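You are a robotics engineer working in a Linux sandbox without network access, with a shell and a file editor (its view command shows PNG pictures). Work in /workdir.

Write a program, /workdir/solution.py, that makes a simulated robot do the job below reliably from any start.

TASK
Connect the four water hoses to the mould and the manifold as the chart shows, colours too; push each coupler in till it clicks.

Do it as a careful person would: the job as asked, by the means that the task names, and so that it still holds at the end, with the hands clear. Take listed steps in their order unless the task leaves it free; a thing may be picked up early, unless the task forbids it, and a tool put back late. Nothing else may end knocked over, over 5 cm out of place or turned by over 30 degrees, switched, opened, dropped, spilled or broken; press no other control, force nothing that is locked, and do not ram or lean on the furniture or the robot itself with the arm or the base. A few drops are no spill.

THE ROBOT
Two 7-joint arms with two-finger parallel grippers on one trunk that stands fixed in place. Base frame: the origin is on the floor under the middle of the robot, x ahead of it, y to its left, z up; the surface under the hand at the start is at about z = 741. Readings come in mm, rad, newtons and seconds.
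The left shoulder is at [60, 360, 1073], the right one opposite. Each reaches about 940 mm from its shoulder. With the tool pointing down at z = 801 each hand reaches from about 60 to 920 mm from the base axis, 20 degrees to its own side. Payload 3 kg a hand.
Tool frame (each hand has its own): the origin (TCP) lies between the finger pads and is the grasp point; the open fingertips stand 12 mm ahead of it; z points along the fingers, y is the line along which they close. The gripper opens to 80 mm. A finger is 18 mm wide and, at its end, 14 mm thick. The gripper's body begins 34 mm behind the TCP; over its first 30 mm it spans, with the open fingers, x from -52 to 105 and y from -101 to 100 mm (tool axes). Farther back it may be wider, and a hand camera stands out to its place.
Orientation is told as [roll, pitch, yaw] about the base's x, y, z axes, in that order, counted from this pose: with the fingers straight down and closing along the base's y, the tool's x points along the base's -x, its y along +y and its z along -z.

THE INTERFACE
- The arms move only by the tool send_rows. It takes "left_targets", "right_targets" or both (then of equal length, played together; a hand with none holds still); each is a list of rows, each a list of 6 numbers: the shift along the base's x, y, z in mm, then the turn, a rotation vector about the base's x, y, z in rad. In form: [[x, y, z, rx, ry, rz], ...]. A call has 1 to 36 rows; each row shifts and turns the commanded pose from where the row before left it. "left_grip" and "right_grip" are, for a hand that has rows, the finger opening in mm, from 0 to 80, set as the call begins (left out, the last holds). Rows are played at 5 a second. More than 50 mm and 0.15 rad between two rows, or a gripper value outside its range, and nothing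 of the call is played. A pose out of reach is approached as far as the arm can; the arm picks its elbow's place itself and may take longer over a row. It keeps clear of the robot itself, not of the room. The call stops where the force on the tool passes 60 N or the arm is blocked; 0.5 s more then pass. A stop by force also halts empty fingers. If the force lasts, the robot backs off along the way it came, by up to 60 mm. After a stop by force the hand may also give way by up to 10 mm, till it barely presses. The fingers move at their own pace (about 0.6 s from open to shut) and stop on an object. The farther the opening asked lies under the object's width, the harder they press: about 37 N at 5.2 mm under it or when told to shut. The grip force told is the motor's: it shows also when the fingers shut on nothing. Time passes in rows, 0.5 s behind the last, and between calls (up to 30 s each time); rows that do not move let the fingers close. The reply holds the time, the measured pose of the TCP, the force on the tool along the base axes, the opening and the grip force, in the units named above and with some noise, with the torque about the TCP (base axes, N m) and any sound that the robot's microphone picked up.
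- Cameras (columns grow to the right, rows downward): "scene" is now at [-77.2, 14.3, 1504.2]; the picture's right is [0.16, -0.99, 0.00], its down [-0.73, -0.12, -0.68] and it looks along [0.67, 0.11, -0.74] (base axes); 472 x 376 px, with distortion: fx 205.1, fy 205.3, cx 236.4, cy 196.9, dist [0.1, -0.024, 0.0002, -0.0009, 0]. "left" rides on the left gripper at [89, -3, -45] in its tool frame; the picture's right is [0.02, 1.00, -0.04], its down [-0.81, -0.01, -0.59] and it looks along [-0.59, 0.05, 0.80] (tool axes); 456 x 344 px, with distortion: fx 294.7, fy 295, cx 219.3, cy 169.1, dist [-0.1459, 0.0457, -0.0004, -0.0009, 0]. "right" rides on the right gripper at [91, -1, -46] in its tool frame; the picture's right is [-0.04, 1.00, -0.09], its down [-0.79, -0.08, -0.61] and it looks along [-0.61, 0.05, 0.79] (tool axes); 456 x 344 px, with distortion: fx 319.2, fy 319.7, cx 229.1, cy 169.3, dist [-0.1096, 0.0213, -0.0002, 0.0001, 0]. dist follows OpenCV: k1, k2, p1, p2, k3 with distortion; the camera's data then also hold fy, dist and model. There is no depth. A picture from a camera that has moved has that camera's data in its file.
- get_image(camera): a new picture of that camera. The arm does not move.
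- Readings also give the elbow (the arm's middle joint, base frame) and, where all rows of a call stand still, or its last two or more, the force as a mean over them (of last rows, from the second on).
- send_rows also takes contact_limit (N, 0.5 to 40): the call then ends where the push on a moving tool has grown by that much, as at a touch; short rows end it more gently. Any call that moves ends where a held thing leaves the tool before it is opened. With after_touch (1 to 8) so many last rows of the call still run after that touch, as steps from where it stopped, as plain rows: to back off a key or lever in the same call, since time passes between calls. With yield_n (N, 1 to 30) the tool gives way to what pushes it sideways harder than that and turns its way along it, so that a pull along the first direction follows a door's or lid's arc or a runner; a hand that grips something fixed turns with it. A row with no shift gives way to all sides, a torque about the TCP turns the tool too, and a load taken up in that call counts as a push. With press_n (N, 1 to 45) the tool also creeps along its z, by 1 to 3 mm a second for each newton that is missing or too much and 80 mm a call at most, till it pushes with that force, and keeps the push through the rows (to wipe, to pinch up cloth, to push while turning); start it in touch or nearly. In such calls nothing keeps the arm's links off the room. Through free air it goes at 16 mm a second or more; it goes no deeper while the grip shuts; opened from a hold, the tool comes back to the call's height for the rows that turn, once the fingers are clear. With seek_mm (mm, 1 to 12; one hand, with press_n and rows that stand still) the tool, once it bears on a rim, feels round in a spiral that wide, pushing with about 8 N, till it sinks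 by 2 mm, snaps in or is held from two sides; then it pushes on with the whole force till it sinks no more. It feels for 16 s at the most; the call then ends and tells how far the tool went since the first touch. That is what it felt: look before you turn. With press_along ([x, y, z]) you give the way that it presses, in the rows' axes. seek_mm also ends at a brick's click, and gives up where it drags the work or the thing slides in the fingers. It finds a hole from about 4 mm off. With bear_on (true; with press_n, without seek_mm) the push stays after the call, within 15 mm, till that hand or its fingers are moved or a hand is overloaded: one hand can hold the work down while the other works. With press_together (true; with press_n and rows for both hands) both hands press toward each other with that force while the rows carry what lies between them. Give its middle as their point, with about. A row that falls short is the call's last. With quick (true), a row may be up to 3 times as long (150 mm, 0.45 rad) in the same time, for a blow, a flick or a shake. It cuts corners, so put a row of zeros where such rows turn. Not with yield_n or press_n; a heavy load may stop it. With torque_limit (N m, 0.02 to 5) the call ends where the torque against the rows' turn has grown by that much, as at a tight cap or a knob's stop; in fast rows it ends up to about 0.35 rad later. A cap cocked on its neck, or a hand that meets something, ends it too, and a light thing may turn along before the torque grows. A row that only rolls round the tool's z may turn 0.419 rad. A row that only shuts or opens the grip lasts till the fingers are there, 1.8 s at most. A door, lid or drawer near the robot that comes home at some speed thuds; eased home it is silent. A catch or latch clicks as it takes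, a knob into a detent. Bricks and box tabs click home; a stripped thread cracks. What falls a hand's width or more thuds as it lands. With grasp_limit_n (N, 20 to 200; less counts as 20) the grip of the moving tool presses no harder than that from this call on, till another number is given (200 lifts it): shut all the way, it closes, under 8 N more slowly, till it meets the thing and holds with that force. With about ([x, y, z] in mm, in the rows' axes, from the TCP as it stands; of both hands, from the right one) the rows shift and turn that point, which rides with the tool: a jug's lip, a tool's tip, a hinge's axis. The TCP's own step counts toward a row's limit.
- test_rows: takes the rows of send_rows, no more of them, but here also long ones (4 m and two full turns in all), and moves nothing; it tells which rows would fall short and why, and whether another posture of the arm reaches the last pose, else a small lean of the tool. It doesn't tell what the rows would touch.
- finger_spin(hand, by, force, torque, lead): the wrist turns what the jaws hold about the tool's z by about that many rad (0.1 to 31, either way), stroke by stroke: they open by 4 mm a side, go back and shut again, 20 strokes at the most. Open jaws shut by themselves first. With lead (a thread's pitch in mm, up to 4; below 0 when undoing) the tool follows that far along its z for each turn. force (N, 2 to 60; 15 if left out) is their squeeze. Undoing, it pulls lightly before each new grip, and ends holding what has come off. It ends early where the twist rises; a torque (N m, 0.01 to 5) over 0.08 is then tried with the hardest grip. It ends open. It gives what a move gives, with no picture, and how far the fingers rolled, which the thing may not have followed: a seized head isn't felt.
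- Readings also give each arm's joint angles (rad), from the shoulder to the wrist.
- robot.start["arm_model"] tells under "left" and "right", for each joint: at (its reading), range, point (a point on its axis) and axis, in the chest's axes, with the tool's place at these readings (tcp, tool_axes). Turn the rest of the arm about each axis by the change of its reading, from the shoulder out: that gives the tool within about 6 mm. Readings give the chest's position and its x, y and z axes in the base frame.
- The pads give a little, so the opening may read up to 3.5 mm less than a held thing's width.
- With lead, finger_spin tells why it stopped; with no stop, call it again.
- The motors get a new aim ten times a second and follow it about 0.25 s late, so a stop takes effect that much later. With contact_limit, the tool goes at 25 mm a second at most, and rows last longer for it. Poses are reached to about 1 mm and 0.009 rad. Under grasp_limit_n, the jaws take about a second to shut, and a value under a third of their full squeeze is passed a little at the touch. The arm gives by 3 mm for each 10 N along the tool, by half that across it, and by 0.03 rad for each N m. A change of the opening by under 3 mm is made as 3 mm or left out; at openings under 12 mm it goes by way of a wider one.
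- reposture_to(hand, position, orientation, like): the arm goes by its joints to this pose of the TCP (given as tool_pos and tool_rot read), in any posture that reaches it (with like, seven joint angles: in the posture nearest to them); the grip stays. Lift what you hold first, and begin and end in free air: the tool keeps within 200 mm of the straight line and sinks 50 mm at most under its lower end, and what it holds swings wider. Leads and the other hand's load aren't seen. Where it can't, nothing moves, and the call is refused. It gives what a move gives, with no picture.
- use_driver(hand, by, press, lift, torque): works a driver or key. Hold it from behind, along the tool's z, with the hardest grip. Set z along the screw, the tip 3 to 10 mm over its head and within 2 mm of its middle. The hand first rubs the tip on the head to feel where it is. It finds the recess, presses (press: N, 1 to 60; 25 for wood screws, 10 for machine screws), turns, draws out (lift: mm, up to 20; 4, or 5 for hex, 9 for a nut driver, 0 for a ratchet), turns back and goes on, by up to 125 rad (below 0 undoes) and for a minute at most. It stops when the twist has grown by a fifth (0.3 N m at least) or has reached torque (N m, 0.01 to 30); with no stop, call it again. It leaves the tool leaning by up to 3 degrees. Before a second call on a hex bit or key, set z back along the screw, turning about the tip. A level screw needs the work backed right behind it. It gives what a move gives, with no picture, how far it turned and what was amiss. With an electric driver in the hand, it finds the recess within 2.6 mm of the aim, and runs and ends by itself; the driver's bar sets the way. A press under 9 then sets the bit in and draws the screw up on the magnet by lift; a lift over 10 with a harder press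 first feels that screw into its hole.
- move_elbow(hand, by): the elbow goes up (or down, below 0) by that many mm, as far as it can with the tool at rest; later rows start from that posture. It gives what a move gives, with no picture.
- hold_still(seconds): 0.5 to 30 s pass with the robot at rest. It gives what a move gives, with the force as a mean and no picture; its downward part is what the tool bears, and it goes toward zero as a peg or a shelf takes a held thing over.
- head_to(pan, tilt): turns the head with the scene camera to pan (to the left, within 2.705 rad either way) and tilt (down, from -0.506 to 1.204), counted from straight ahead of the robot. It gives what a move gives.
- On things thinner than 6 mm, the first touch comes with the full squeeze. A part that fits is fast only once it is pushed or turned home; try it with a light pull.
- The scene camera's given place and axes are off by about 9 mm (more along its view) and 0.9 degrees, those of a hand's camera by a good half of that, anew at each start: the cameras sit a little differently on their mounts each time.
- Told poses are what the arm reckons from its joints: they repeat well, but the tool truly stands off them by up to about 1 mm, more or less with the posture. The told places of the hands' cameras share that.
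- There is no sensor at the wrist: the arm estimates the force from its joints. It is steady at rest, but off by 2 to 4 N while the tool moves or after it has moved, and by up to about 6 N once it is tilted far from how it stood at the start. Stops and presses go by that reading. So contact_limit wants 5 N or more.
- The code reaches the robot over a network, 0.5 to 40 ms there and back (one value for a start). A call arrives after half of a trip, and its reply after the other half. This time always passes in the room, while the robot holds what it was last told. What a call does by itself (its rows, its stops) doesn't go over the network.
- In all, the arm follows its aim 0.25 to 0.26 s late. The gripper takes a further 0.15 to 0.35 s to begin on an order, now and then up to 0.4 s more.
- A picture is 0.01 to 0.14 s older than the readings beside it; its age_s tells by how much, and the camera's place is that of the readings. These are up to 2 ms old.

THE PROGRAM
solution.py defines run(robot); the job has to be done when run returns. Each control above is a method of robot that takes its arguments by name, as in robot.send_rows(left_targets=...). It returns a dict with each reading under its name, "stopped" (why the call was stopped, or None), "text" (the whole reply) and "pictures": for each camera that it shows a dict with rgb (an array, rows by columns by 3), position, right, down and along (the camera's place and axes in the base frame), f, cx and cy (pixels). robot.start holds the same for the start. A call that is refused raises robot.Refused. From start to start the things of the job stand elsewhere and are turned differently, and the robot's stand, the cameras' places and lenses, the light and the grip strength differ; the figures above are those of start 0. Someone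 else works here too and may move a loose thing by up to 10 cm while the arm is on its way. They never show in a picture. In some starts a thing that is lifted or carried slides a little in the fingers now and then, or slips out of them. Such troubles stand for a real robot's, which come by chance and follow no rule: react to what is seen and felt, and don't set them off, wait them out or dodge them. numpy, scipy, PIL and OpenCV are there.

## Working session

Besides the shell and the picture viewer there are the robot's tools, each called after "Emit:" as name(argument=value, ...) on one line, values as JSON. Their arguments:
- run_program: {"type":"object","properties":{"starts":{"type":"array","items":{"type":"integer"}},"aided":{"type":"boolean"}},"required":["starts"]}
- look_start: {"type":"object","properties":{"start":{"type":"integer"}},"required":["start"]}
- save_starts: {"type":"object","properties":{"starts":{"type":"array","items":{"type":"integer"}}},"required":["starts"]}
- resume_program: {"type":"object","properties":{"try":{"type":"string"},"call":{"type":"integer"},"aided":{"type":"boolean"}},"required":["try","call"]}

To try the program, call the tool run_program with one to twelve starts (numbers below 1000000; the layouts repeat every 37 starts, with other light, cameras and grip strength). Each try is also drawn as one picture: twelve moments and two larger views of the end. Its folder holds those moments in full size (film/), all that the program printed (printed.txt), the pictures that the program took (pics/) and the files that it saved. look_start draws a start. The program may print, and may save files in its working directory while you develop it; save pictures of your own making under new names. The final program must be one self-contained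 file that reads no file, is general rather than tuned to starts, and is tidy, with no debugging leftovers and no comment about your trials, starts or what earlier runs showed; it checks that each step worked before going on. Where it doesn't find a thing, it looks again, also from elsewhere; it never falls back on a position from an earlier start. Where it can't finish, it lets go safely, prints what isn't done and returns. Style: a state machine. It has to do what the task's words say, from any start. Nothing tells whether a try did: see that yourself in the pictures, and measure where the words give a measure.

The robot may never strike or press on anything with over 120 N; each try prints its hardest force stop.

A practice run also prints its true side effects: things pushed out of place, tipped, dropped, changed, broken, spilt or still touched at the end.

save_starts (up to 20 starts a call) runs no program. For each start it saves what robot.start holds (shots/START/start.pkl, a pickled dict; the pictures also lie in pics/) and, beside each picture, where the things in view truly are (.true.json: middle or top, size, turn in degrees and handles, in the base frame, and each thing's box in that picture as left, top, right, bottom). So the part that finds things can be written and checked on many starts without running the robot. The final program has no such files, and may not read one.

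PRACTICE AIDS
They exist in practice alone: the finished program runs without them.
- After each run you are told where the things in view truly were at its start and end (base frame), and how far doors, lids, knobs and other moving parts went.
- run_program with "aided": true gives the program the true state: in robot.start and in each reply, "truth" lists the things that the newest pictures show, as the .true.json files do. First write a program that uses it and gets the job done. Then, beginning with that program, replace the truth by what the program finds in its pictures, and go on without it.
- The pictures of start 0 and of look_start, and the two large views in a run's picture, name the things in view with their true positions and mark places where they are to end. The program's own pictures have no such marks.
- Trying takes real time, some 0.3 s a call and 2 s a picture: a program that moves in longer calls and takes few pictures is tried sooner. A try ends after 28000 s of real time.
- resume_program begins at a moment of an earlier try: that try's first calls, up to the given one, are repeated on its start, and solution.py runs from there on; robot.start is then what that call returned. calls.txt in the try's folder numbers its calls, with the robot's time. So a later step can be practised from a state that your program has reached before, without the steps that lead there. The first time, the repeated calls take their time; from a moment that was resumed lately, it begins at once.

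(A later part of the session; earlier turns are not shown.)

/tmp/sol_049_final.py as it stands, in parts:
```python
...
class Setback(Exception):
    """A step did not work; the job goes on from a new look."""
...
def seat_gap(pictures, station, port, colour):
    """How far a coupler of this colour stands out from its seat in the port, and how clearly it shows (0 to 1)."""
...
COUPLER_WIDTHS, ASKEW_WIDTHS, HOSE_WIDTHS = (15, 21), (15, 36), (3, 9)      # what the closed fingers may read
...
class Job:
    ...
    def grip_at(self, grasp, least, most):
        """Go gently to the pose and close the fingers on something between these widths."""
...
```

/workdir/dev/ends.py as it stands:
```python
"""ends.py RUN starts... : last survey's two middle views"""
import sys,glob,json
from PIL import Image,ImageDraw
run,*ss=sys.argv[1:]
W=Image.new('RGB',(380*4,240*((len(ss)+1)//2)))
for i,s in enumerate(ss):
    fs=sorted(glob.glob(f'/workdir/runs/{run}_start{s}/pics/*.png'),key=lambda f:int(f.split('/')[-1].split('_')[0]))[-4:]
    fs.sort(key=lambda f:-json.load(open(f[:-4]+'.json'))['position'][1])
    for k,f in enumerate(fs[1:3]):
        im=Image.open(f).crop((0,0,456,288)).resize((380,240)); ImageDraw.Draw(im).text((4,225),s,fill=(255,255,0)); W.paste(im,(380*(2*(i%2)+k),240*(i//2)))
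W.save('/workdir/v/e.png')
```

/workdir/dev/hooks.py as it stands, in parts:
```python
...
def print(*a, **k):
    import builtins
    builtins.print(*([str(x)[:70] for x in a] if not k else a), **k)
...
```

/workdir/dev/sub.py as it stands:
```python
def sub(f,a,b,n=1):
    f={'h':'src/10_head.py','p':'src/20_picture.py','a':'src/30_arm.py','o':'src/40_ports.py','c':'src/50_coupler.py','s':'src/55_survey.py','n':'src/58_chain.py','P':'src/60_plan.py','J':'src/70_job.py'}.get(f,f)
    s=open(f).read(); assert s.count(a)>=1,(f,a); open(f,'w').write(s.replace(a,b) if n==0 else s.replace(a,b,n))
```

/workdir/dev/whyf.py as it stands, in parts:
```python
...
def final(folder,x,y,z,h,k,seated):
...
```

View /workdir/v/s.png

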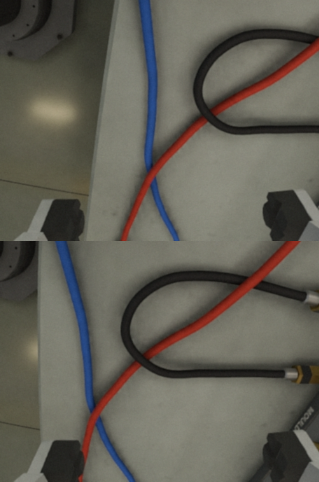

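```bash
cd /workdir && ./build.sh && cat > /tmp/t7.py <<'EOF'
import sys; sys.path.insert(0,'/workdir/dev')
from whyf import *
import io,contextlib
for k in range(7):
    with contextlib.redirect_stdout(io.StringIO()): d,J,Ps=final('049_start760',712,135,793,2,k,[])
    print(k,[np.round(S.seat_gap(d['pics'],d['st'],p,'black'),2).tolist() for p in (0,1,2)])
EOF
python /tmp/t7.py; PYTHONPATH=dev python - <<'EOF'
from sub import sub
sub('J','''        self.failures = []          # where a hold came to nothing
''','''        self.felt_empty = set()     # ports that only look taken, as by a coupler that lies under them
        self.failures = []          # where a hold came to nothing
''')
sub('J','''                if clarity > (0.3 if port in self.seated else 0.55):''','''                if clarity > (0.3 if port in self.seated else 0.55) and port not in self.felt_empty:''')
sub('J','''        self.grip_at(grasp, *COUPLER_WIDTHS)
        self.target = port''','''        self.grip_at(grasp, -np.inf, COUPLER_WIDTHS[1])
        if arm.width < HOSE_WIDTHS[0]:
            self.felt_empty.add(port)
        if arm.width < COUPLER_WIDTHS[0]:
            raise Setback("the fingers found no coupler at the port")
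        self.target = port''')
sub('J','''        arm, inward = self.arm, self.station.inward
        for _ in range(2):''','''        arm, inward = self.arm, self.station.inward
        self.felt_empty.discard(self.target[0])
        for _ in range(2):''')
EOF
./build.sh final; awk 'length>120' src/*.py; cp solution.py /tmp/sol_050_final.py; rm -rf /tmp/src_050; cp -r src /tmp/src_050; diff /tmp/sol_049_final.py solution.py; sed -n '/^class Bench/,/def loose_hoses/p' src/55_survey.py
```

```text
0 [[5.88, 0.0], [5.38, 0.49], [5.88, 0.0]]
1 [[10.0, 0.51], [12.5, 0.73], [5.88, 0.0]]
2 [[5.88, 0.0], [-1.38, 0.16], [5.88, 0.0]]
3 [[5.88, 0.0], [4.75, 0.55], [5.88, 0.0]]
4 [[10.25, 0.49], [12.5, 0.74], [5.88, 0.0]]
5 [[5.88, 0.0], [-0.88, 0.11], [5.88, 0.0]]
6 [[5.88, 0.0], [5.88, 0.0], [5.88, 0.0]]
1458a1459
>         self.felt_empty = set()     # ports that only look taken, as by a coupler that lies under them
1643c1644
<                 if clarity > (0.3 if port in self.seated else 0.55):
---
>                 if clarity > (0.3 if port in self.seated else 0.55) and port not in self.felt_empty:
1798c1799,1803
<         self.grip_at(grasp, *COUPLER_WIDTHS)
---
>         self.grip_at(grasp, -np.inf, COUPLER_WIDTHS[1])
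>         if arm.width < HOSE_WIDTHS[0]:
>             self.felt_empty.add(port)
>         if arm.width < COUPLER_WIDTHS[0]:
>             raise Setback("the fingers found no coupler at the port")
1809a1815
>         self.felt_empty.discard(self.target[0])
class Bench:
    """The couplers and hoses that pictures taken from above show."""

    def __init__(self, pictures, station, seated):
        self.station, self.views, found = station, [], []
        for picture in pictures:
            hidden = np.maximum(station.cover(picture, seated), cv2.dilate(picture.finger_cover(), np.ones((15, 15))))
            clear = np.pad(1 - hidden[2:-2, 2:-2], 2)
            inks = {colour: cv2.GaussianBlur(picture.maps[colour], (0, 0), 1.3) for colour in COLOURS}
            self.views.append((picture, {colour: np.dstack([ink * clear, clear]) for colour, ink in inks.items()}))
            found += [(score - np.linalg.norm((coupler.centre - picture.centre)[:2]) / 1500, coupler)
                      for score, coupler in find_couplers(picture, station.bench_z + HEX_FLAT, hidden)
                      if -BENCH_DEPTH - 40 < station.flat(coupler.centre).real < 2 * CHART_DEPTH]

        self.couplers = []
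        for _, coupler in sorted(found, key=lambda entry: -entry[0]):
            known = [other.colour for other in self.couplers] + list(seated.values())
            if known.count(coupler.colour) < 2 * HOSES.count(coupler.colour) and not any(
                    self._same(coupler, other) for other in self.couplers):
                self.couplers.append(coupler)

    def _same(self, one, other):
        """Whether one is the other seen again; with no hose at its tail, it may be the other's tip beside a hose."""
        alike = one.colour == other.colour and abs(wrap(one.heading - other.heading)) < 20 * DEG
        is_bare = self.ink(one.colour, one.point(TAIL - np.arange(6, 40, 4)) - 3 * UP).mean() < 0.15
        return np.linalg.norm(one.centre - other.centre) < (30 if is_bare else 17 if alike else 14)

    def ink(self, colour, points):
        """How well the pictures that see these points agree that a hose of this colour is there."""
        total = np.zeros((len(points), 2))
        for picture, layers in self.views:
            if np.linalg.norm((points[0] - picture.centre)[:2]) < 480:
                total += picture.sample(layers[colour], points[None])[0]
        return total[:, 0] / np.maximum(total[:, 1], 0.5)

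    def trace(self, coupler):
        """Follow a hose through space from its coupler as far as it is seen; points every LINK mm."""
        turns, climbs = (v.ravel() for v in np.meshgrid(np.arange(-24, 25, 4) * DEG, (0.0, -3.0, 3.0)))
        effort = 0.4 + 2.5 * turns ** 2 + 0.01 * np.abs(climbs)
        lowest = self.station.bench_z + HOSE_RADIUS
        paths, headings, scores = coupler.point(TAIL)[None, None], np.array([coupler.heading + np.pi]), np.zeros(1)
        best, best_score = None, -np.inf
        for count in range(int(1.1 * HOSE_LENGTHS[coupler.colour] / LINK)):
            parent, choice = np.divmod(np.arange(len(paths) * len(turns)), len(turns))
            ahead = headings[parent] + turns[choice]
            points = paths[parent, -1] + np.c_[LINK * np.cos(ahead), LINK * np.sin(ahead), climbs[choice]]
            points[:, 2] = np.maximum(points[:, 2], lowest)
            fresh = np.linalg.norm(paths[:, :-4] - paths[:, -1:], axis=2).min(1, initial=99) > 6
            total = (scores[parent] + self.ink(coupler.colour, points) * fresh[parent] - effort[choice]
                     - (points[:, 2] - lowest) / 1500)
            order = np.argsort(-total)[:2000]
            cells = np.c_[points[order] // 3, ahead[order] // (10 * DEG)]
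            kept = order[np.sort(np.unique(cells, axis=0, return_index=True)[1])[:250]]
            paths = np.concatenate([paths[parent[kept]], points[kept, None]], axis=1)
            headings, scores = ahead[kept], total[kept]
            if scores[0] > best_score or count < 4:
                best, best_score = paths[0], scores[0]
            elif scores[0] < best_score - 3:
                break
        return best

    def lies_under(self, hose, other):
        """Whether the hose is hidden where the other one crosses it."""
        path = resampled(hose.path, 200)
        crossing = path[KDTree(resampled(other.path, 200)[:, :2]).query(path[:, :2])[0] < 5]
        return other is not hose and len(crossing) > 0 and self.ink(hose.colour, crossing).min() < 0.6

    def connected_hose(self, colour, ports):
        couplers = [self.station.seated_coupler(port, colour) for port in ports]
        return Hose(joined(*map(self.trace, couplers), HOSE_LENGTHS[colour])[1], couplers, [])

    def loose_hoses(self, colour, anchors, free_hoses):
```

Emit:
run_program(starts=[760,797,791,792,794,799,802,805,807,811,812,813])

```text
start 760: the program ran to its end; ended at 1105 s after 626 calls; force stops 0; side effects: none; picture: runs/050_start760/film.png
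truly, at the start (base frame, mm): blue water hose middle [522.0, -16.0, 746.0]; blue hose coupler middle [442.0, 193.0, 749.0], turned 22.0 degrees; blue hose coupler middle [628.0, -212.0, 749.0], turned -146.0 degrees; red water hose middle [541.0, 38.0, 750.0]; red hose coupler middle [632.0, 240.0, 750.0], turned -21.0 degrees; red hose coupler middle [505.0, -178.0, 749.0], turned -177.0 degrees; black water hose middle [584.0, 116.0, 749.0]; black hose coupler middle [680.0, 172.0, 749.0], turned -84.0 degrees; black hose coupler middle [704.0, 103.0, 749.0], turned -76.0 degrees; black water hose middle [648.0, -410.0, 746.0]; black hose coupler middle [754.0, -353.0, 749.0], turned -86.0 degrees; black hose coupler middle [762.0, -464.0, 749.0], turned -96.0 degrees
truly, at the end (base frame, mm): blue water hose middle [614.0, -129.0, 776.0]; blue hose coupler middle [717.0, -9.0, 793.0], turned -88.0 degrees; blue hose coupler middle [726.0, -242.0, 793.0], turned -88.0 degrees; red water hose middle [614.0, -211.0, 771.0]; red hose coupler middle [721.0, -105.0, 793.0], turned -88.0 degrees; red hose coupler middle [729.0, -308.0, 793.0], turned -88.0 degrees; black water hose middle [604.0, 82.0, 781.0]; black hose coupler middle [712.0, 135.0, 793.0], turned -88.0 degrees; black hose coupler middle [716.0, 39.0, 793.0], turned -88.0 degrees; black water hose middle [610.0, 10.0, 779.0]; black hose coupler middle [714.0, 87.0, 793.0], turned -88.0 degrees; black hose coupler middle [719.0, -57.0, 793.0], turned -88.0 degrees
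Setback: the fingers found no coupler at the port
Setback: the right hand did not arrive (stopped in row 4 (right hand): the held thing left the tool; the commanded pose is now the measured one)
All four hoses are connected.

start 797: the program ran to its end; ended at 943 s after 539 calls; force stops 0; side effects: none; picture: runs/050_start797/film.png
truly, at the start (base frame, mm): blue water hose middle [517.0, -13.0, 746.0]; blue hose coupler middle [445.0, 197.0, 749.0], turned 12.0 degrees; blue hose coupler middle [628.0, -206.0, 749.0], turned -151.0 degrees; red water hose middle [537.0, 41.0, 750.0]; red hose coupler middle [622.0, 242.0, 750.0], turned -11.0 degrees; red hose coupler middle [510.0, -169.0, 749.0], turned -164.0 degrees; black water hose middle [584.0, 115.0, 749.0]; black hose coupler middle [682.0, 170.0, 749.0], turned -83.0 degrees; black hose coupler middle [704.0, 103.0, 749.0], turned -76.0 degrees; black water hose middle [647.0, -411.0, 746.0]; black hose coupler middle [754.0, -353.0, 749.0], turned -84.0 degrees; black hose coupler middle [762.0, -465.0, 749.0], turned -96.0 degrees
truly, at the end (base frame, mm): blue water hose middle [615.0, -129.0, 773.0]; blue hose coupler middle [717.0, -9.0, 793.0], turned -88.0 degrees; blue hose coupler middle [726.0, -242.0, 793.0], turned -88.0 degrees; red water hose middle [612.0, -211.0, 776.0]; red hose coupler middle [721.0, -105.0, 793.0], turned -88.0 degrees; red hose coupler middle [729.0, -308.0, 793.0], turned -88.0 degrees; black water hose middle [604.0, 82.0, 781.0]; black hose coupler middle [712.0, 135.0, 793.0], turned -88.0 degrees; black hose coupler middle [716.0, 39.0, 793.0], turned -88.0 degrees; black water hose middle [610.0, 10.0, 778.0]; black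 hose coupler middle [714.0, 87.0, 793.0], turned -88.0 degrees; black hose coupler middle [719.0, -57.0, 793.0], turned -88.0 degrees
All four hoses are connected.

start 791: the program ran to its end; ended at 1117 s after 626 calls; force stops 0; side effects: none; picture: runs/050_start791/film.png
truly, at the start (base frame, mm): blue water hose middle [687.0, -51.0, 749.0]; blue hose coupler middle [783.0, 143.0, 752.0], turned -31.0 degrees; blue hose coupler middle [688.0, -262.0, 752.0], turned -164.0 degrees; red water hose middle [546.0, 12.0, 750.0]; red hose coupler middle [565.0, 232.0, 753.0], turned -12.0 degrees; red hose coupler middle [578.0, -208.0, 752.0], turned -169.0 degrees; black water hose middle [603.0, 228.0, 749.0]; black hose coupler middle [693.0, 307.0, 752.0], turned -70.0 degrees; black hose coupler middle [723.0, 222.0, 752.0], turned -70.0 degrees; black water hose middle [679.0, -478.0, 749.0]; black hose coupler middle [741.0, -376.0, 752.0], turned -55.0 degrees; black hose coupler middle [797.0, -451.0, 752.0], turned -57.0 degrees
truly, at the end (base frame, mm): blue water hose middle [653.0, -122.0, 774.0]; blue hose coupler middle [771.0, -15.0, 796.0], turned -96.0 degrees; red water hose middle [640.0, -201.0, 778.0]; red hose coupler middle [742.0, -313.0, 796.0], turned -96.0 degrees; black water hose middle [671.0, 90.0, 782.0]; black hose coupler middle [785.0, 128.0, 796.0], turned -96.0 degrees; black hose coupler middle [776.0, 32.0, 796.0], turned -96.0 degrees; black water hose middle [667.0, 19.0, 780.0]; black hose coupler middle [780.0, 80.0, 796.0], turned -96.0 degrees
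Setback: the left hand did not arrive (stopped in row 5 (left hand): the held thing left the tool; the commanded pose is now the measured one)
All four hoses are connected.

start 792: the program ran to its end; ended at 1048 s after 583 calls; force stops 0; side effects: none; picture: runs/050_start792/film.png
truly, at the start (base frame, mm): blue water hose middle [468.0, 28.0, 752.0]; blue hose coupler middle [521.0, 232.0, 751.0], turned -32.0 degrees; blue hose coupler middle [521.0, -180.0, 750.0], turned -158.0 degrees; red water hose middle [474.0, -102.0, 747.0]; red hose coupler middle [515.0, 118.0, 750.0], turned -9.0 degrees; red hose coupler middle [460.0, -324.0, 750.0], turned 178.0 degrees; black water hose middle [507.0, 239.0, 747.0]; black hose coupler middle [609.0, 302.0, 750.0], turned -81.0 degrees; black hose coupler middle [624.0, 214.0, 750.0], turned -79.0 degrees; black water hose middle [438.0, -421.0, 747.0]; black hose coupler middle [561.0, -416.0, 750.0], turned -108.0 degrees; black hose coupler middle [523.0, -501.0, 750.0], turned -109.0 degrees; water chart middle [882.0, -108.0, 880.0], turned -97.0 degrees
truly, at the end (base frame, mm): blue water hose middle [470.0, -137.0, 774.0]; blue hose coupler middle [584.0, -28.0, 794.0], turned -94.0 degrees; blue hose coupler middle [569.0, -260.0, 794.0], turned -94.0 degrees; red water hose middle [459.0, -217.0, 776.0]; red hose coupler middle [578.0, -123.0, 794.0], turned -94.0 degrees; red hose coupler middle [565.0, -326.0, 794.0], turned -94.0 degrees; black water hose middle [481.0, 75.0, 782.0]; black hose coupler middle [593.0, 116.0, 794.0], turned -94.0 degrees; black hose coupler middle [587.0, 20.0, 794.0], turned -94.0 degrees; black water hose middle [479.0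, 3.0, 779.0]; black hose coupler middle [590.0, 68.0, 794.0], turned -94.0 degrees; black hose coupler middle [581.0, -75.0, 794.0], turned -94.0 degrees
All four hoses are connected.

start 794: the program ran to its end; ended at 931 s after 506 calls; force stops 0; side effects: none; picture: runs/050_start794/film.png
truly, at the start (base frame, mm): blue water hose middle [610.0, -30.0, 748.0]; blue hose coupler middle [690.0, 158.0, 751.0], turned -42.0 degrees; blue hose coupler middle [683.0, -214.0, 751.0], turned -133.0 degrees; red water hose middle [517.0, -11.0, 748.0]; red hose coupler middle [518.0, 212.0, 751.0], turned -4.0 degrees; red hose coupler middle [559.0, -230.0, 751.0], turned -163.0 degrees; black water hose middle [712.0, 286.0, 748.0]; black hose coupler middle [811.0, 361.0, 751.0], turned -70.0 degrees; black hose coupler middle [814.0, 299.0, 751.0], turned -54.0 degrees; black water hose middle [765.0, -423.0, 748.0]; black hose coupler middle [851.0, -336.0, 751.0], turned -65.0 degrees; black hose coupler middle [888.0, -439.0, 751.0], turned -78.0 degrees
truly, at the end (base frame, mm): blue water hose middle [652.0, -99.0, 774.0]; blue hose coupler middle [750.0, 25.0, 795.0], turned -86.0 degrees; blue hose coupler middle [768.0, -207.0, 795.0], turned -86.0 degrees; red water hose middle [653.0, -180.0, 777.0]; red hose coupler middle [758.0, -70.0, 795.0], turned -86.0 degrees; red hose coupler middle [773.0, -273.0, 795.0], turned -86.0 degrees; black water hose middle [634.0, 112.0, 782.0]; black hose coupler middle [740.0, 169.0, 795.0], turned -86.0 degrees; black hose coupler middle [747.0, 73.0, 795.0], turned -86.0 degrees; black water hose middle [642.0, 41.0, 780.0]; black hose coupler middle [743.0, 121.0, 795.0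], turned -86.0 degrees; black hose coupler middle [754.0, -22.0, 795.0], turned -86.0 degrees
All four hoses are connected.

start 799: the program ran to its end; ended at 992 s after 546 calls; force stops 0; side effects: none; picture: runs/050_start799/film.png
truly, at the start (base frame, mm): blue water hose middle [637.0, 28.0, 735.0]; blue hose coupler middle [606.0, 234.0, 739.0], turned 36.0 degrees; blue hose coupler middle [700.0, -172.0, 739.0], turned -140.0 degrees; red water hose middle [580.0, 61.0, 738.0]; red hose coupler middle [500.0, 265.0, 739.0], turned 28.0 degrees; red hose coupler middle [555.0, -144.0, 739.0], turned 144.0 degrees; black water hose middle [542.0, 287.0, 742.0]; black hose coupler middle [640.0, 351.0, 739.0], turned -76.0 degrees; black hose coupler middle [661.0, 265.0, 739.0], turned -85.0 degrees; black water hose middle [709.0, -336.0, 736.0]; black hose coupler middle [784.0, -238.0, 739.0], turned -64.0 degrees; black hose coupler middle [840.0, -359.0, 739.0], turned -81.0 degrees
truly, at the end (base frame, mm): blue water hose middle [603.0, -3.0, 763.0]; blue hose coupler middle [707.0, 116.0, 782.0], turned -89.0 degrees; blue hose coupler middle [713.0, -117.0, 782.0], turned -89.0 degrees; red water hose middle [600.0, -85.0, 766.0]; red hose coupler middle [710.0, 20.0, 782.0], turned -89.0 degrees; red hose coupler middle [715.0, -183.0, 782.0], turned -89.0 degrees; black water hose middle [595.0, 208.0, 775.0]; black hose coupler middle [704.0, 259.0, 782.0], turned -89.0 degrees; black hose coupler middle [706.0, 164.0, 782.0], turned -89.0 degrees; black water hose middle [600.0, 136.0, 770.0]; black hose coupler middle [705.0, 211.0, 782.0], turned -89.0 degrees; black hose coupler middle [708.0, 68.0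, 782.0], turned -89.0 degrees
All four hoses are connected.

start 802: the program ran to its end; ended at 1142 s after 625 calls; force stops 0; side effects: none; picture: runs/050_start802/film.png
truly, at the start (base frame, mm): blue water hose middle [578.0, 14.0, 738.0]; blue hose coupler middle [598.0, 235.0, 741.0], turned -7.0 degrees; blue hose coupler middle [596.0, -207.0, 741.0], turned -176.0 degrees; red water hose middle [347.0, 112.0, 738.0]; red hose coupler middle [402.0, 307.0, 741.0], turned -42.0 degrees; red hose coupler middle [425.0, -84.0, 741.0], turned -150.0 degrees; black water hose middle [604.0, 373.0, 738.0]; black hose coupler middle [716.0, 393.0, 741.0], turned -103.0 degrees; black hose coupler middle [710.0, 310.0, 741.0], turned -103.0 degrees; black water hose middle [516.0, -314.0, 738.0]; black hose coupler middle [623.0, -279.0, 741.0], turned -99.0 degrees; black hose coupler middle [630.0, -352.0, 741.0], turned -86.0 degrees
truly, at the end (base frame, mm): blue water hose middle [488.0, -51.0, 764.0]; blue hose coupler middle [596.0, 65.0, 785.0], turned -90.0 degrees; blue hose coupler middle [595.0, -168.0, 785.0], turned -90.0 degrees; red water hose middle [483.0, -132.0, 767.0]; red hose coupler middle [595.0, -31.0, 785.0], turned -90.0 degrees; red hose coupler middle [595.0, -234.0, 785.0], turned -90.0 degrees; black water hose middle [486.0, 160.0, 773.0]; black hose coupler middle [596.0, 209.0, 785.0], turned -90.0 degrees; black hose coupler middle [596.0, 113.0, 785.0], turned -90.0 degrees; black water hose middle [489.0, 89.0, 770.0]; black hose coupler middle [596.0, 161.0, 785.0], turned -90.0 degrees; black hose coupler middle [596.0, 17.0, 785.0], turned -90.0 degrees
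All four hoses are connected.

start 805: the program ran to its end; ended at 1140 s after 621 calls; force stops 0; side effects: none; picture: runs/050_start805/film.png
truly, at the start (base frame, mm): blue water hose middle [517.0, 33.0, 747.0]; blue hose coupler middle [493.0, 255.0, 751.0], turned 8.0 degrees; blue hose coupler middle [560.0, -187.0, 751.0], turned -163.0 degrees; red water hose middle [370.0, 56.0, 747.0]; red hose coupler middle [372.0, 281.0, 751.0], turned 4.0 degrees; red hose coupler middle [351.0, -167.0, 751.0], turned 171.0 degrees; black water hose middle [551.0, 428.0, 747.0]; black hose coupler middle [655.0, 491.0, 751.0], turned -77.0 degrees; black hose coupler middle [665.0, 410.0, 751.0], turned -77.0 degrees; black water hose middle [408.0, -341.0, 747.0]; black hose coupler middle [465.0, -239.0, 751.0], turned -55.0 degrees; black hose coupler middle [525.0, -307.0, 751.0], turned -51.0 degrees
truly, at the end (base frame, mm): blue water hose middle [477.0, -13.0, 773.0]; blue hose coupler middle [579.0, 106.0, 794.0], turned -88.0 degrees; blue hose coupler middle [589.0, -127.0, 794.0], turned -88.0 degrees; red water hose middle [475.0, -96.0, 776.0]; red hose coupler middle [583.0, 10.0, 794.0], turned -88.0 degrees; red hose coupler middle [591.0, -193.0, 794.0], turned -88.0 degrees; black water hose middle [466.0, 197.0, 781.0]; black hose coupler middle [573.0, 250.0, 794.0], turned -88.0 degrees; black hose coupler middle [577.0, 154.0, 794.0], turned -88.0 degrees; black water hose middle [472.0, 126.0, 779.0]; black hose coupler middle [575.0, 202.0, 794.0], turned -88.0 degrees; black hose coupler middle [581.0, 58.0, 794.0], turned -88.0 degrees
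Setback: the left hand did not arrive (stopped in row 4 (left hand): the held thing left the tool; the commanded pose is now the measured one)
All four hoses are connected.

start 807: the program ran to its end; ended at 931 s after 513 calls; force stops 0; side effects: none; picture: runs/050_start807/film.png
truly, at the start (base frame, mm): blue water hose middle [504.0, 121.0, 739.0]; blue hose coupler middle [509.0, 344.0, 742.0], turned -6.0 degrees; blue hose coupler middle [517.0, -102.0, 741.0], turned 179.0 degrees; red water hose middle [388.0, 12.0, 737.0]; red hose coupler middle [444.0, 215.0, 741.0], turned -27.0 degrees; red hose coupler middle [474.0, -163.0, 741.0], turned -121.0 degrees; black water hose middle [500.0, 320.0, 737.0]; black hose coupler middle [564.0, 421.0, 741.0], turned -54.0 degrees; black hose coupler middle [617.0, 348.0, 741.0], turned -54.0 degrees; black water hose middle [539.0, -276.0, 737.0]; black hose coupler middle [616.0, -199.0, 741.0], turned -78.0 degrees; black hose coupler middle [662.0, -264.0, 741.0], turned -67.0 degrees
truly, at the end (base frame, mm): blue water hose middle [552.0, -30.0, 764.0]; blue hose coupler middle [659.0, 87.0, 784.0], turned -90.0 degrees; blue hose coupler middle [660.0, -146.0, 784.0], turned -90.0 degrees; red water hose middle [547.0, -111.0, 767.0]; red hose coupler middle [659.0, -9.0, 784.0], turned -90.0 degrees; red hose coupler middle [660.0, -212.0, 784.0], turned -90.0 degrees; black water hose middle [549.0, 182.0, 772.0]; black hose coupler middle [658.0, 231.0, 784.0], turned -90.0 degrees; black hose coupler middle [659.0, 135.0, 784.0], turned -90.0 degrees; black water hose middle [552.0, 106.0, 769.0]; black hose coupler middle [658.0, 183.0, 784.0], turned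 -90.0 degrees; black hose coupler middle [659.0, 39.0, 784.0], turned -90.0 degrees
All four hoses are connected.

start 811: the program ran to its end; ended at 1400 s after 782 calls; force stops 0; side effects: none; picture: runs/050_start811/film.png
truly, at the start (base frame, mm): blue water hose middle [602.0, -164.0, 748.0]; blue hose coupler middle [610.0, 59.0, 752.0], turned 0.0 degrees; blue hose coupler middle [631.0, -384.0, 752.0], turned -164.0 degrees; red water hose middle [579.0, -127.0, 751.0]; red hose coupler middle [699.0, 59.0, 752.0], turned -41.0 degrees; red hose coupler middle [494.0, -333.0, 752.0], turned 156.0 degrees; black water hose middle [715.0, 223.0, 748.0]; black hose coupler middle [825.0, 180.0, 752.0], turned -137.0 degrees; black hose coupler middle [763.0, 111.0, 752.0], turned -133.0 degrees; black water hose middle [515.0, -469.0, 748.0]; black hose coupler middle [618.0, -513.0, 752.0], turned -132.0 degrees; black hose coupler middle [596.0, -544.0, 752.0], turned -113.0 degrees
truly, at the end (base frame, mm): blue water hose middle [560.0, -189.0, 774.0]; blue hose coupler middle [680.0, -88.0, 795.0], turned -97.0 degrees; blue hose coupler middle [652.0, -319.0, 795.0], turned -97.0 degrees; red water hose middle [545.0, -270.0, 777.0]; red hose coupler middle [668.0, -183.0, 795.0], turned -97.0 degrees; red hose coupler middle [644.0, -384.0, 795.0], turned -97.0 degrees; black water hose middle [583.0, 19.0, 781.0]; black hose coupler middle [697.0, 55.0, 795.0], turned -97.0 degrees; black hose coupler middle [686.0, -40.0, 795.0], turned -97.0 degrees; black water hose middle [577.0, -52.0, 781.0]; black hose coupler middle [691.0, 8.0, 795.0], turned -97.0 degrees; black hose coupler middle [674.0, -135.0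, 795.0], turned -97.0 degrees
Setback: the right hand did not arrive (stopped in row 3 (right hand): the held thing left the tool; the commanded pose is now the measured one)
Setback: the right hand did not arrive (stopped in row 3 (right hand): the held thing left the tool; the commanded pose is now the measured one)
All four hoses are connected.

start 812: the program ran to its end; ended at 1335 s after 660 calls; force stops 0; side effects: none; picture: runs/050_start812/film.png
truly, at the start (base frame, mm): blue water hose middle [699.0, 140.0, 740.0]; blue hose coupler middle [611.0, 337.0, 744.0], turned 43.0 degrees; blue hose coupler middle [716.0, -81.0, 740.0], turned 175.0 degrees; red water hose middle [533.0, -62.0, 736.0]; red hose coupler middle [524.0, 159.0, 740.0], turned 13.0 degrees; red hose coupler middle [486.0, -279.0, 740.0], turned 157.0 degrees; black water hose middle [654.0, 323.0, 737.0]; black hose coupler middle [773.0, 321.0, 740.0], turned -113.0 degrees; black hose coupler middle [738.0, 237.0, 740.0], turned -115.0 degrees; black water hose middle [580.0, -250.0, 737.0]; black hose coupler middle [711.0, -201.0, 740.0], turned -88.0 degrees; black hose coupler middle [648.0, -369.0, 740.0], turned -129.0 degrees
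truly, at the end (base frame, mm): blue water hose middle [641.0, -61.0, 768.0]; blue hose coupler middle [753.0, 50.0, 783.0], turned -92.0 degrees; blue hose coupler middle [743.0, -182.0, 783.0], turned -93.0 degrees; red water hose middle [633.0, -142.0, 763.0]; red hose coupler middle [740.0, -248.0, 783.0], turned -93.0 degrees; black water hose middle [648.0, 150.0, 772.0]; black hose coupler middle [760.0, 194.0, 783.0], turned -93.0 degrees; black hose coupler middle [756.0, 98.0, 783.0], turned -93.0 degrees; black water hose middle [648.0, 79.0, 770.0]; black hose coupler middle [758.0, 146.0, 783.0], turned -93.0 degrees; black hose coupler middle [751.0, 2.0, 783.0], turned -93.0 degrees
All four hoses are connected.

start 813: the program ran to its end; ended at 1261 s after 667 calls; force stops 0; side effects: none; picture: runs/050_start813/film.png
truly, at the start (base frame, mm): blue water hose middle [619.0, 67.0, 753.0]; blue hose coupler middle [596.0, 276.0, 754.0], turned -10.0 degrees; blue hose coupler middle [747.0, -104.0, 754.0], turned -132.0 degrees; red water hose middle [597.0, 74.0, 750.0]; red hose coupler middle [716.0, 252.0, 754.0], turned -43.0 degrees; red hose coupler middle [598.0, -130.0, 754.0], turned -153.0 degrees; black water hose middle [723.0, 442.0, 750.0]; black hose coupler middle [816.0, 514.0, 754.0], turned -77.0 degrees; black hose coupler middle [834.0, 453.0, 754.0], turned -57.0 degrees; black water hose middle [701.0, -324.0, 750.0]; black hose coupler middle [796.0, -253.0, 754.0], turned -73.0 degrees; black hose coupler middle [823.0, -352.0, 754.0], turned -86.0 degrees
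truly, at the end (base frame, mm): blue water hose middle [656.0, 13.0, 778.0]; blue hose coupler middle [751.0, 140.0, 797.0], turned -84.0 degrees; blue hose coupler middle [776.0, -91.0, 797.0], turned -84.0 degrees; red water hose middle [660.0, -68.0, 781.0]; red hose coupler middle [783.0, -157.0, 797.0], turned -84.0 degrees; black water hose middle [632.0, 223.0, 783.0]; black hose coupler middle [735.0, 283.0, 797.0], turned -84.0 degrees; black hose coupler middle [746.0, 188.0, 797.0], turned -84.0 degrees; black water hose middle [642.0, 151.0, 783.0]; black hose coupler middle [740.0, 236.0, 797.0], turned -84.0 degrees
Setback: the left hand did not arrive (stopped in row 4 (left hand): the held thing left the tool; the commanded pose is now the measured one)
All four hoses are connected.
```

```bash
cd /workdir && cmp solution.py /tmp/sol_050_final.py && cmp solution.py runs/050_start813/solution.py && echo same && grep -nE "open\(|pickle|truth|import |print\(" solution.py; python dev/ends.py 050 791 812 813 811
```

```text
same
20:import itertools
21:import re
22:from contextlib import suppress
23:from dataclasses import dataclass, replace
25:import cv2
26:import numpy as np
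27:from scipy import ndimage
28:from scipy.optimize import least_squares
29:from scipy.spatial import ConvexHull, KDTree
30:from scipy.spatial.transform import Rotation
31:from scipy.special import ndtr
1472:                print(f"Setback: {trouble}")
1476:                print(f"Giving up: {trouble}")
1864:            print(f"The hands could not be parked: {trouble}")
1869:            print("All four hoses are connected.")
1871:            print("Not done:", ", ".join(undone) or "all four hoses")
```

View /workdir/v/e.png

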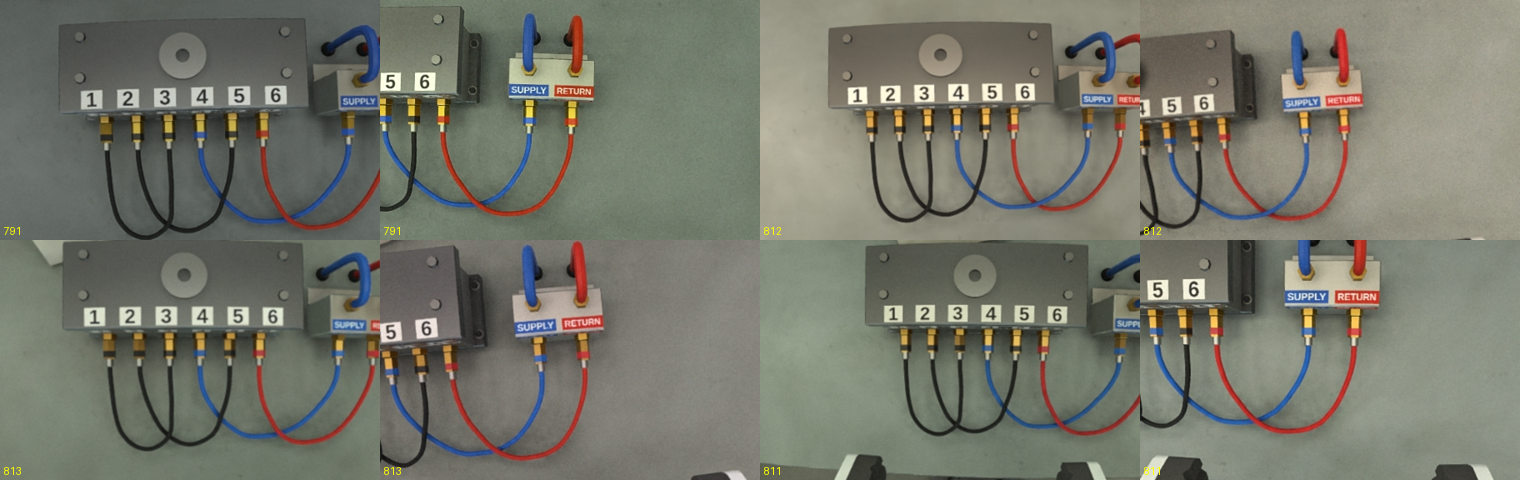

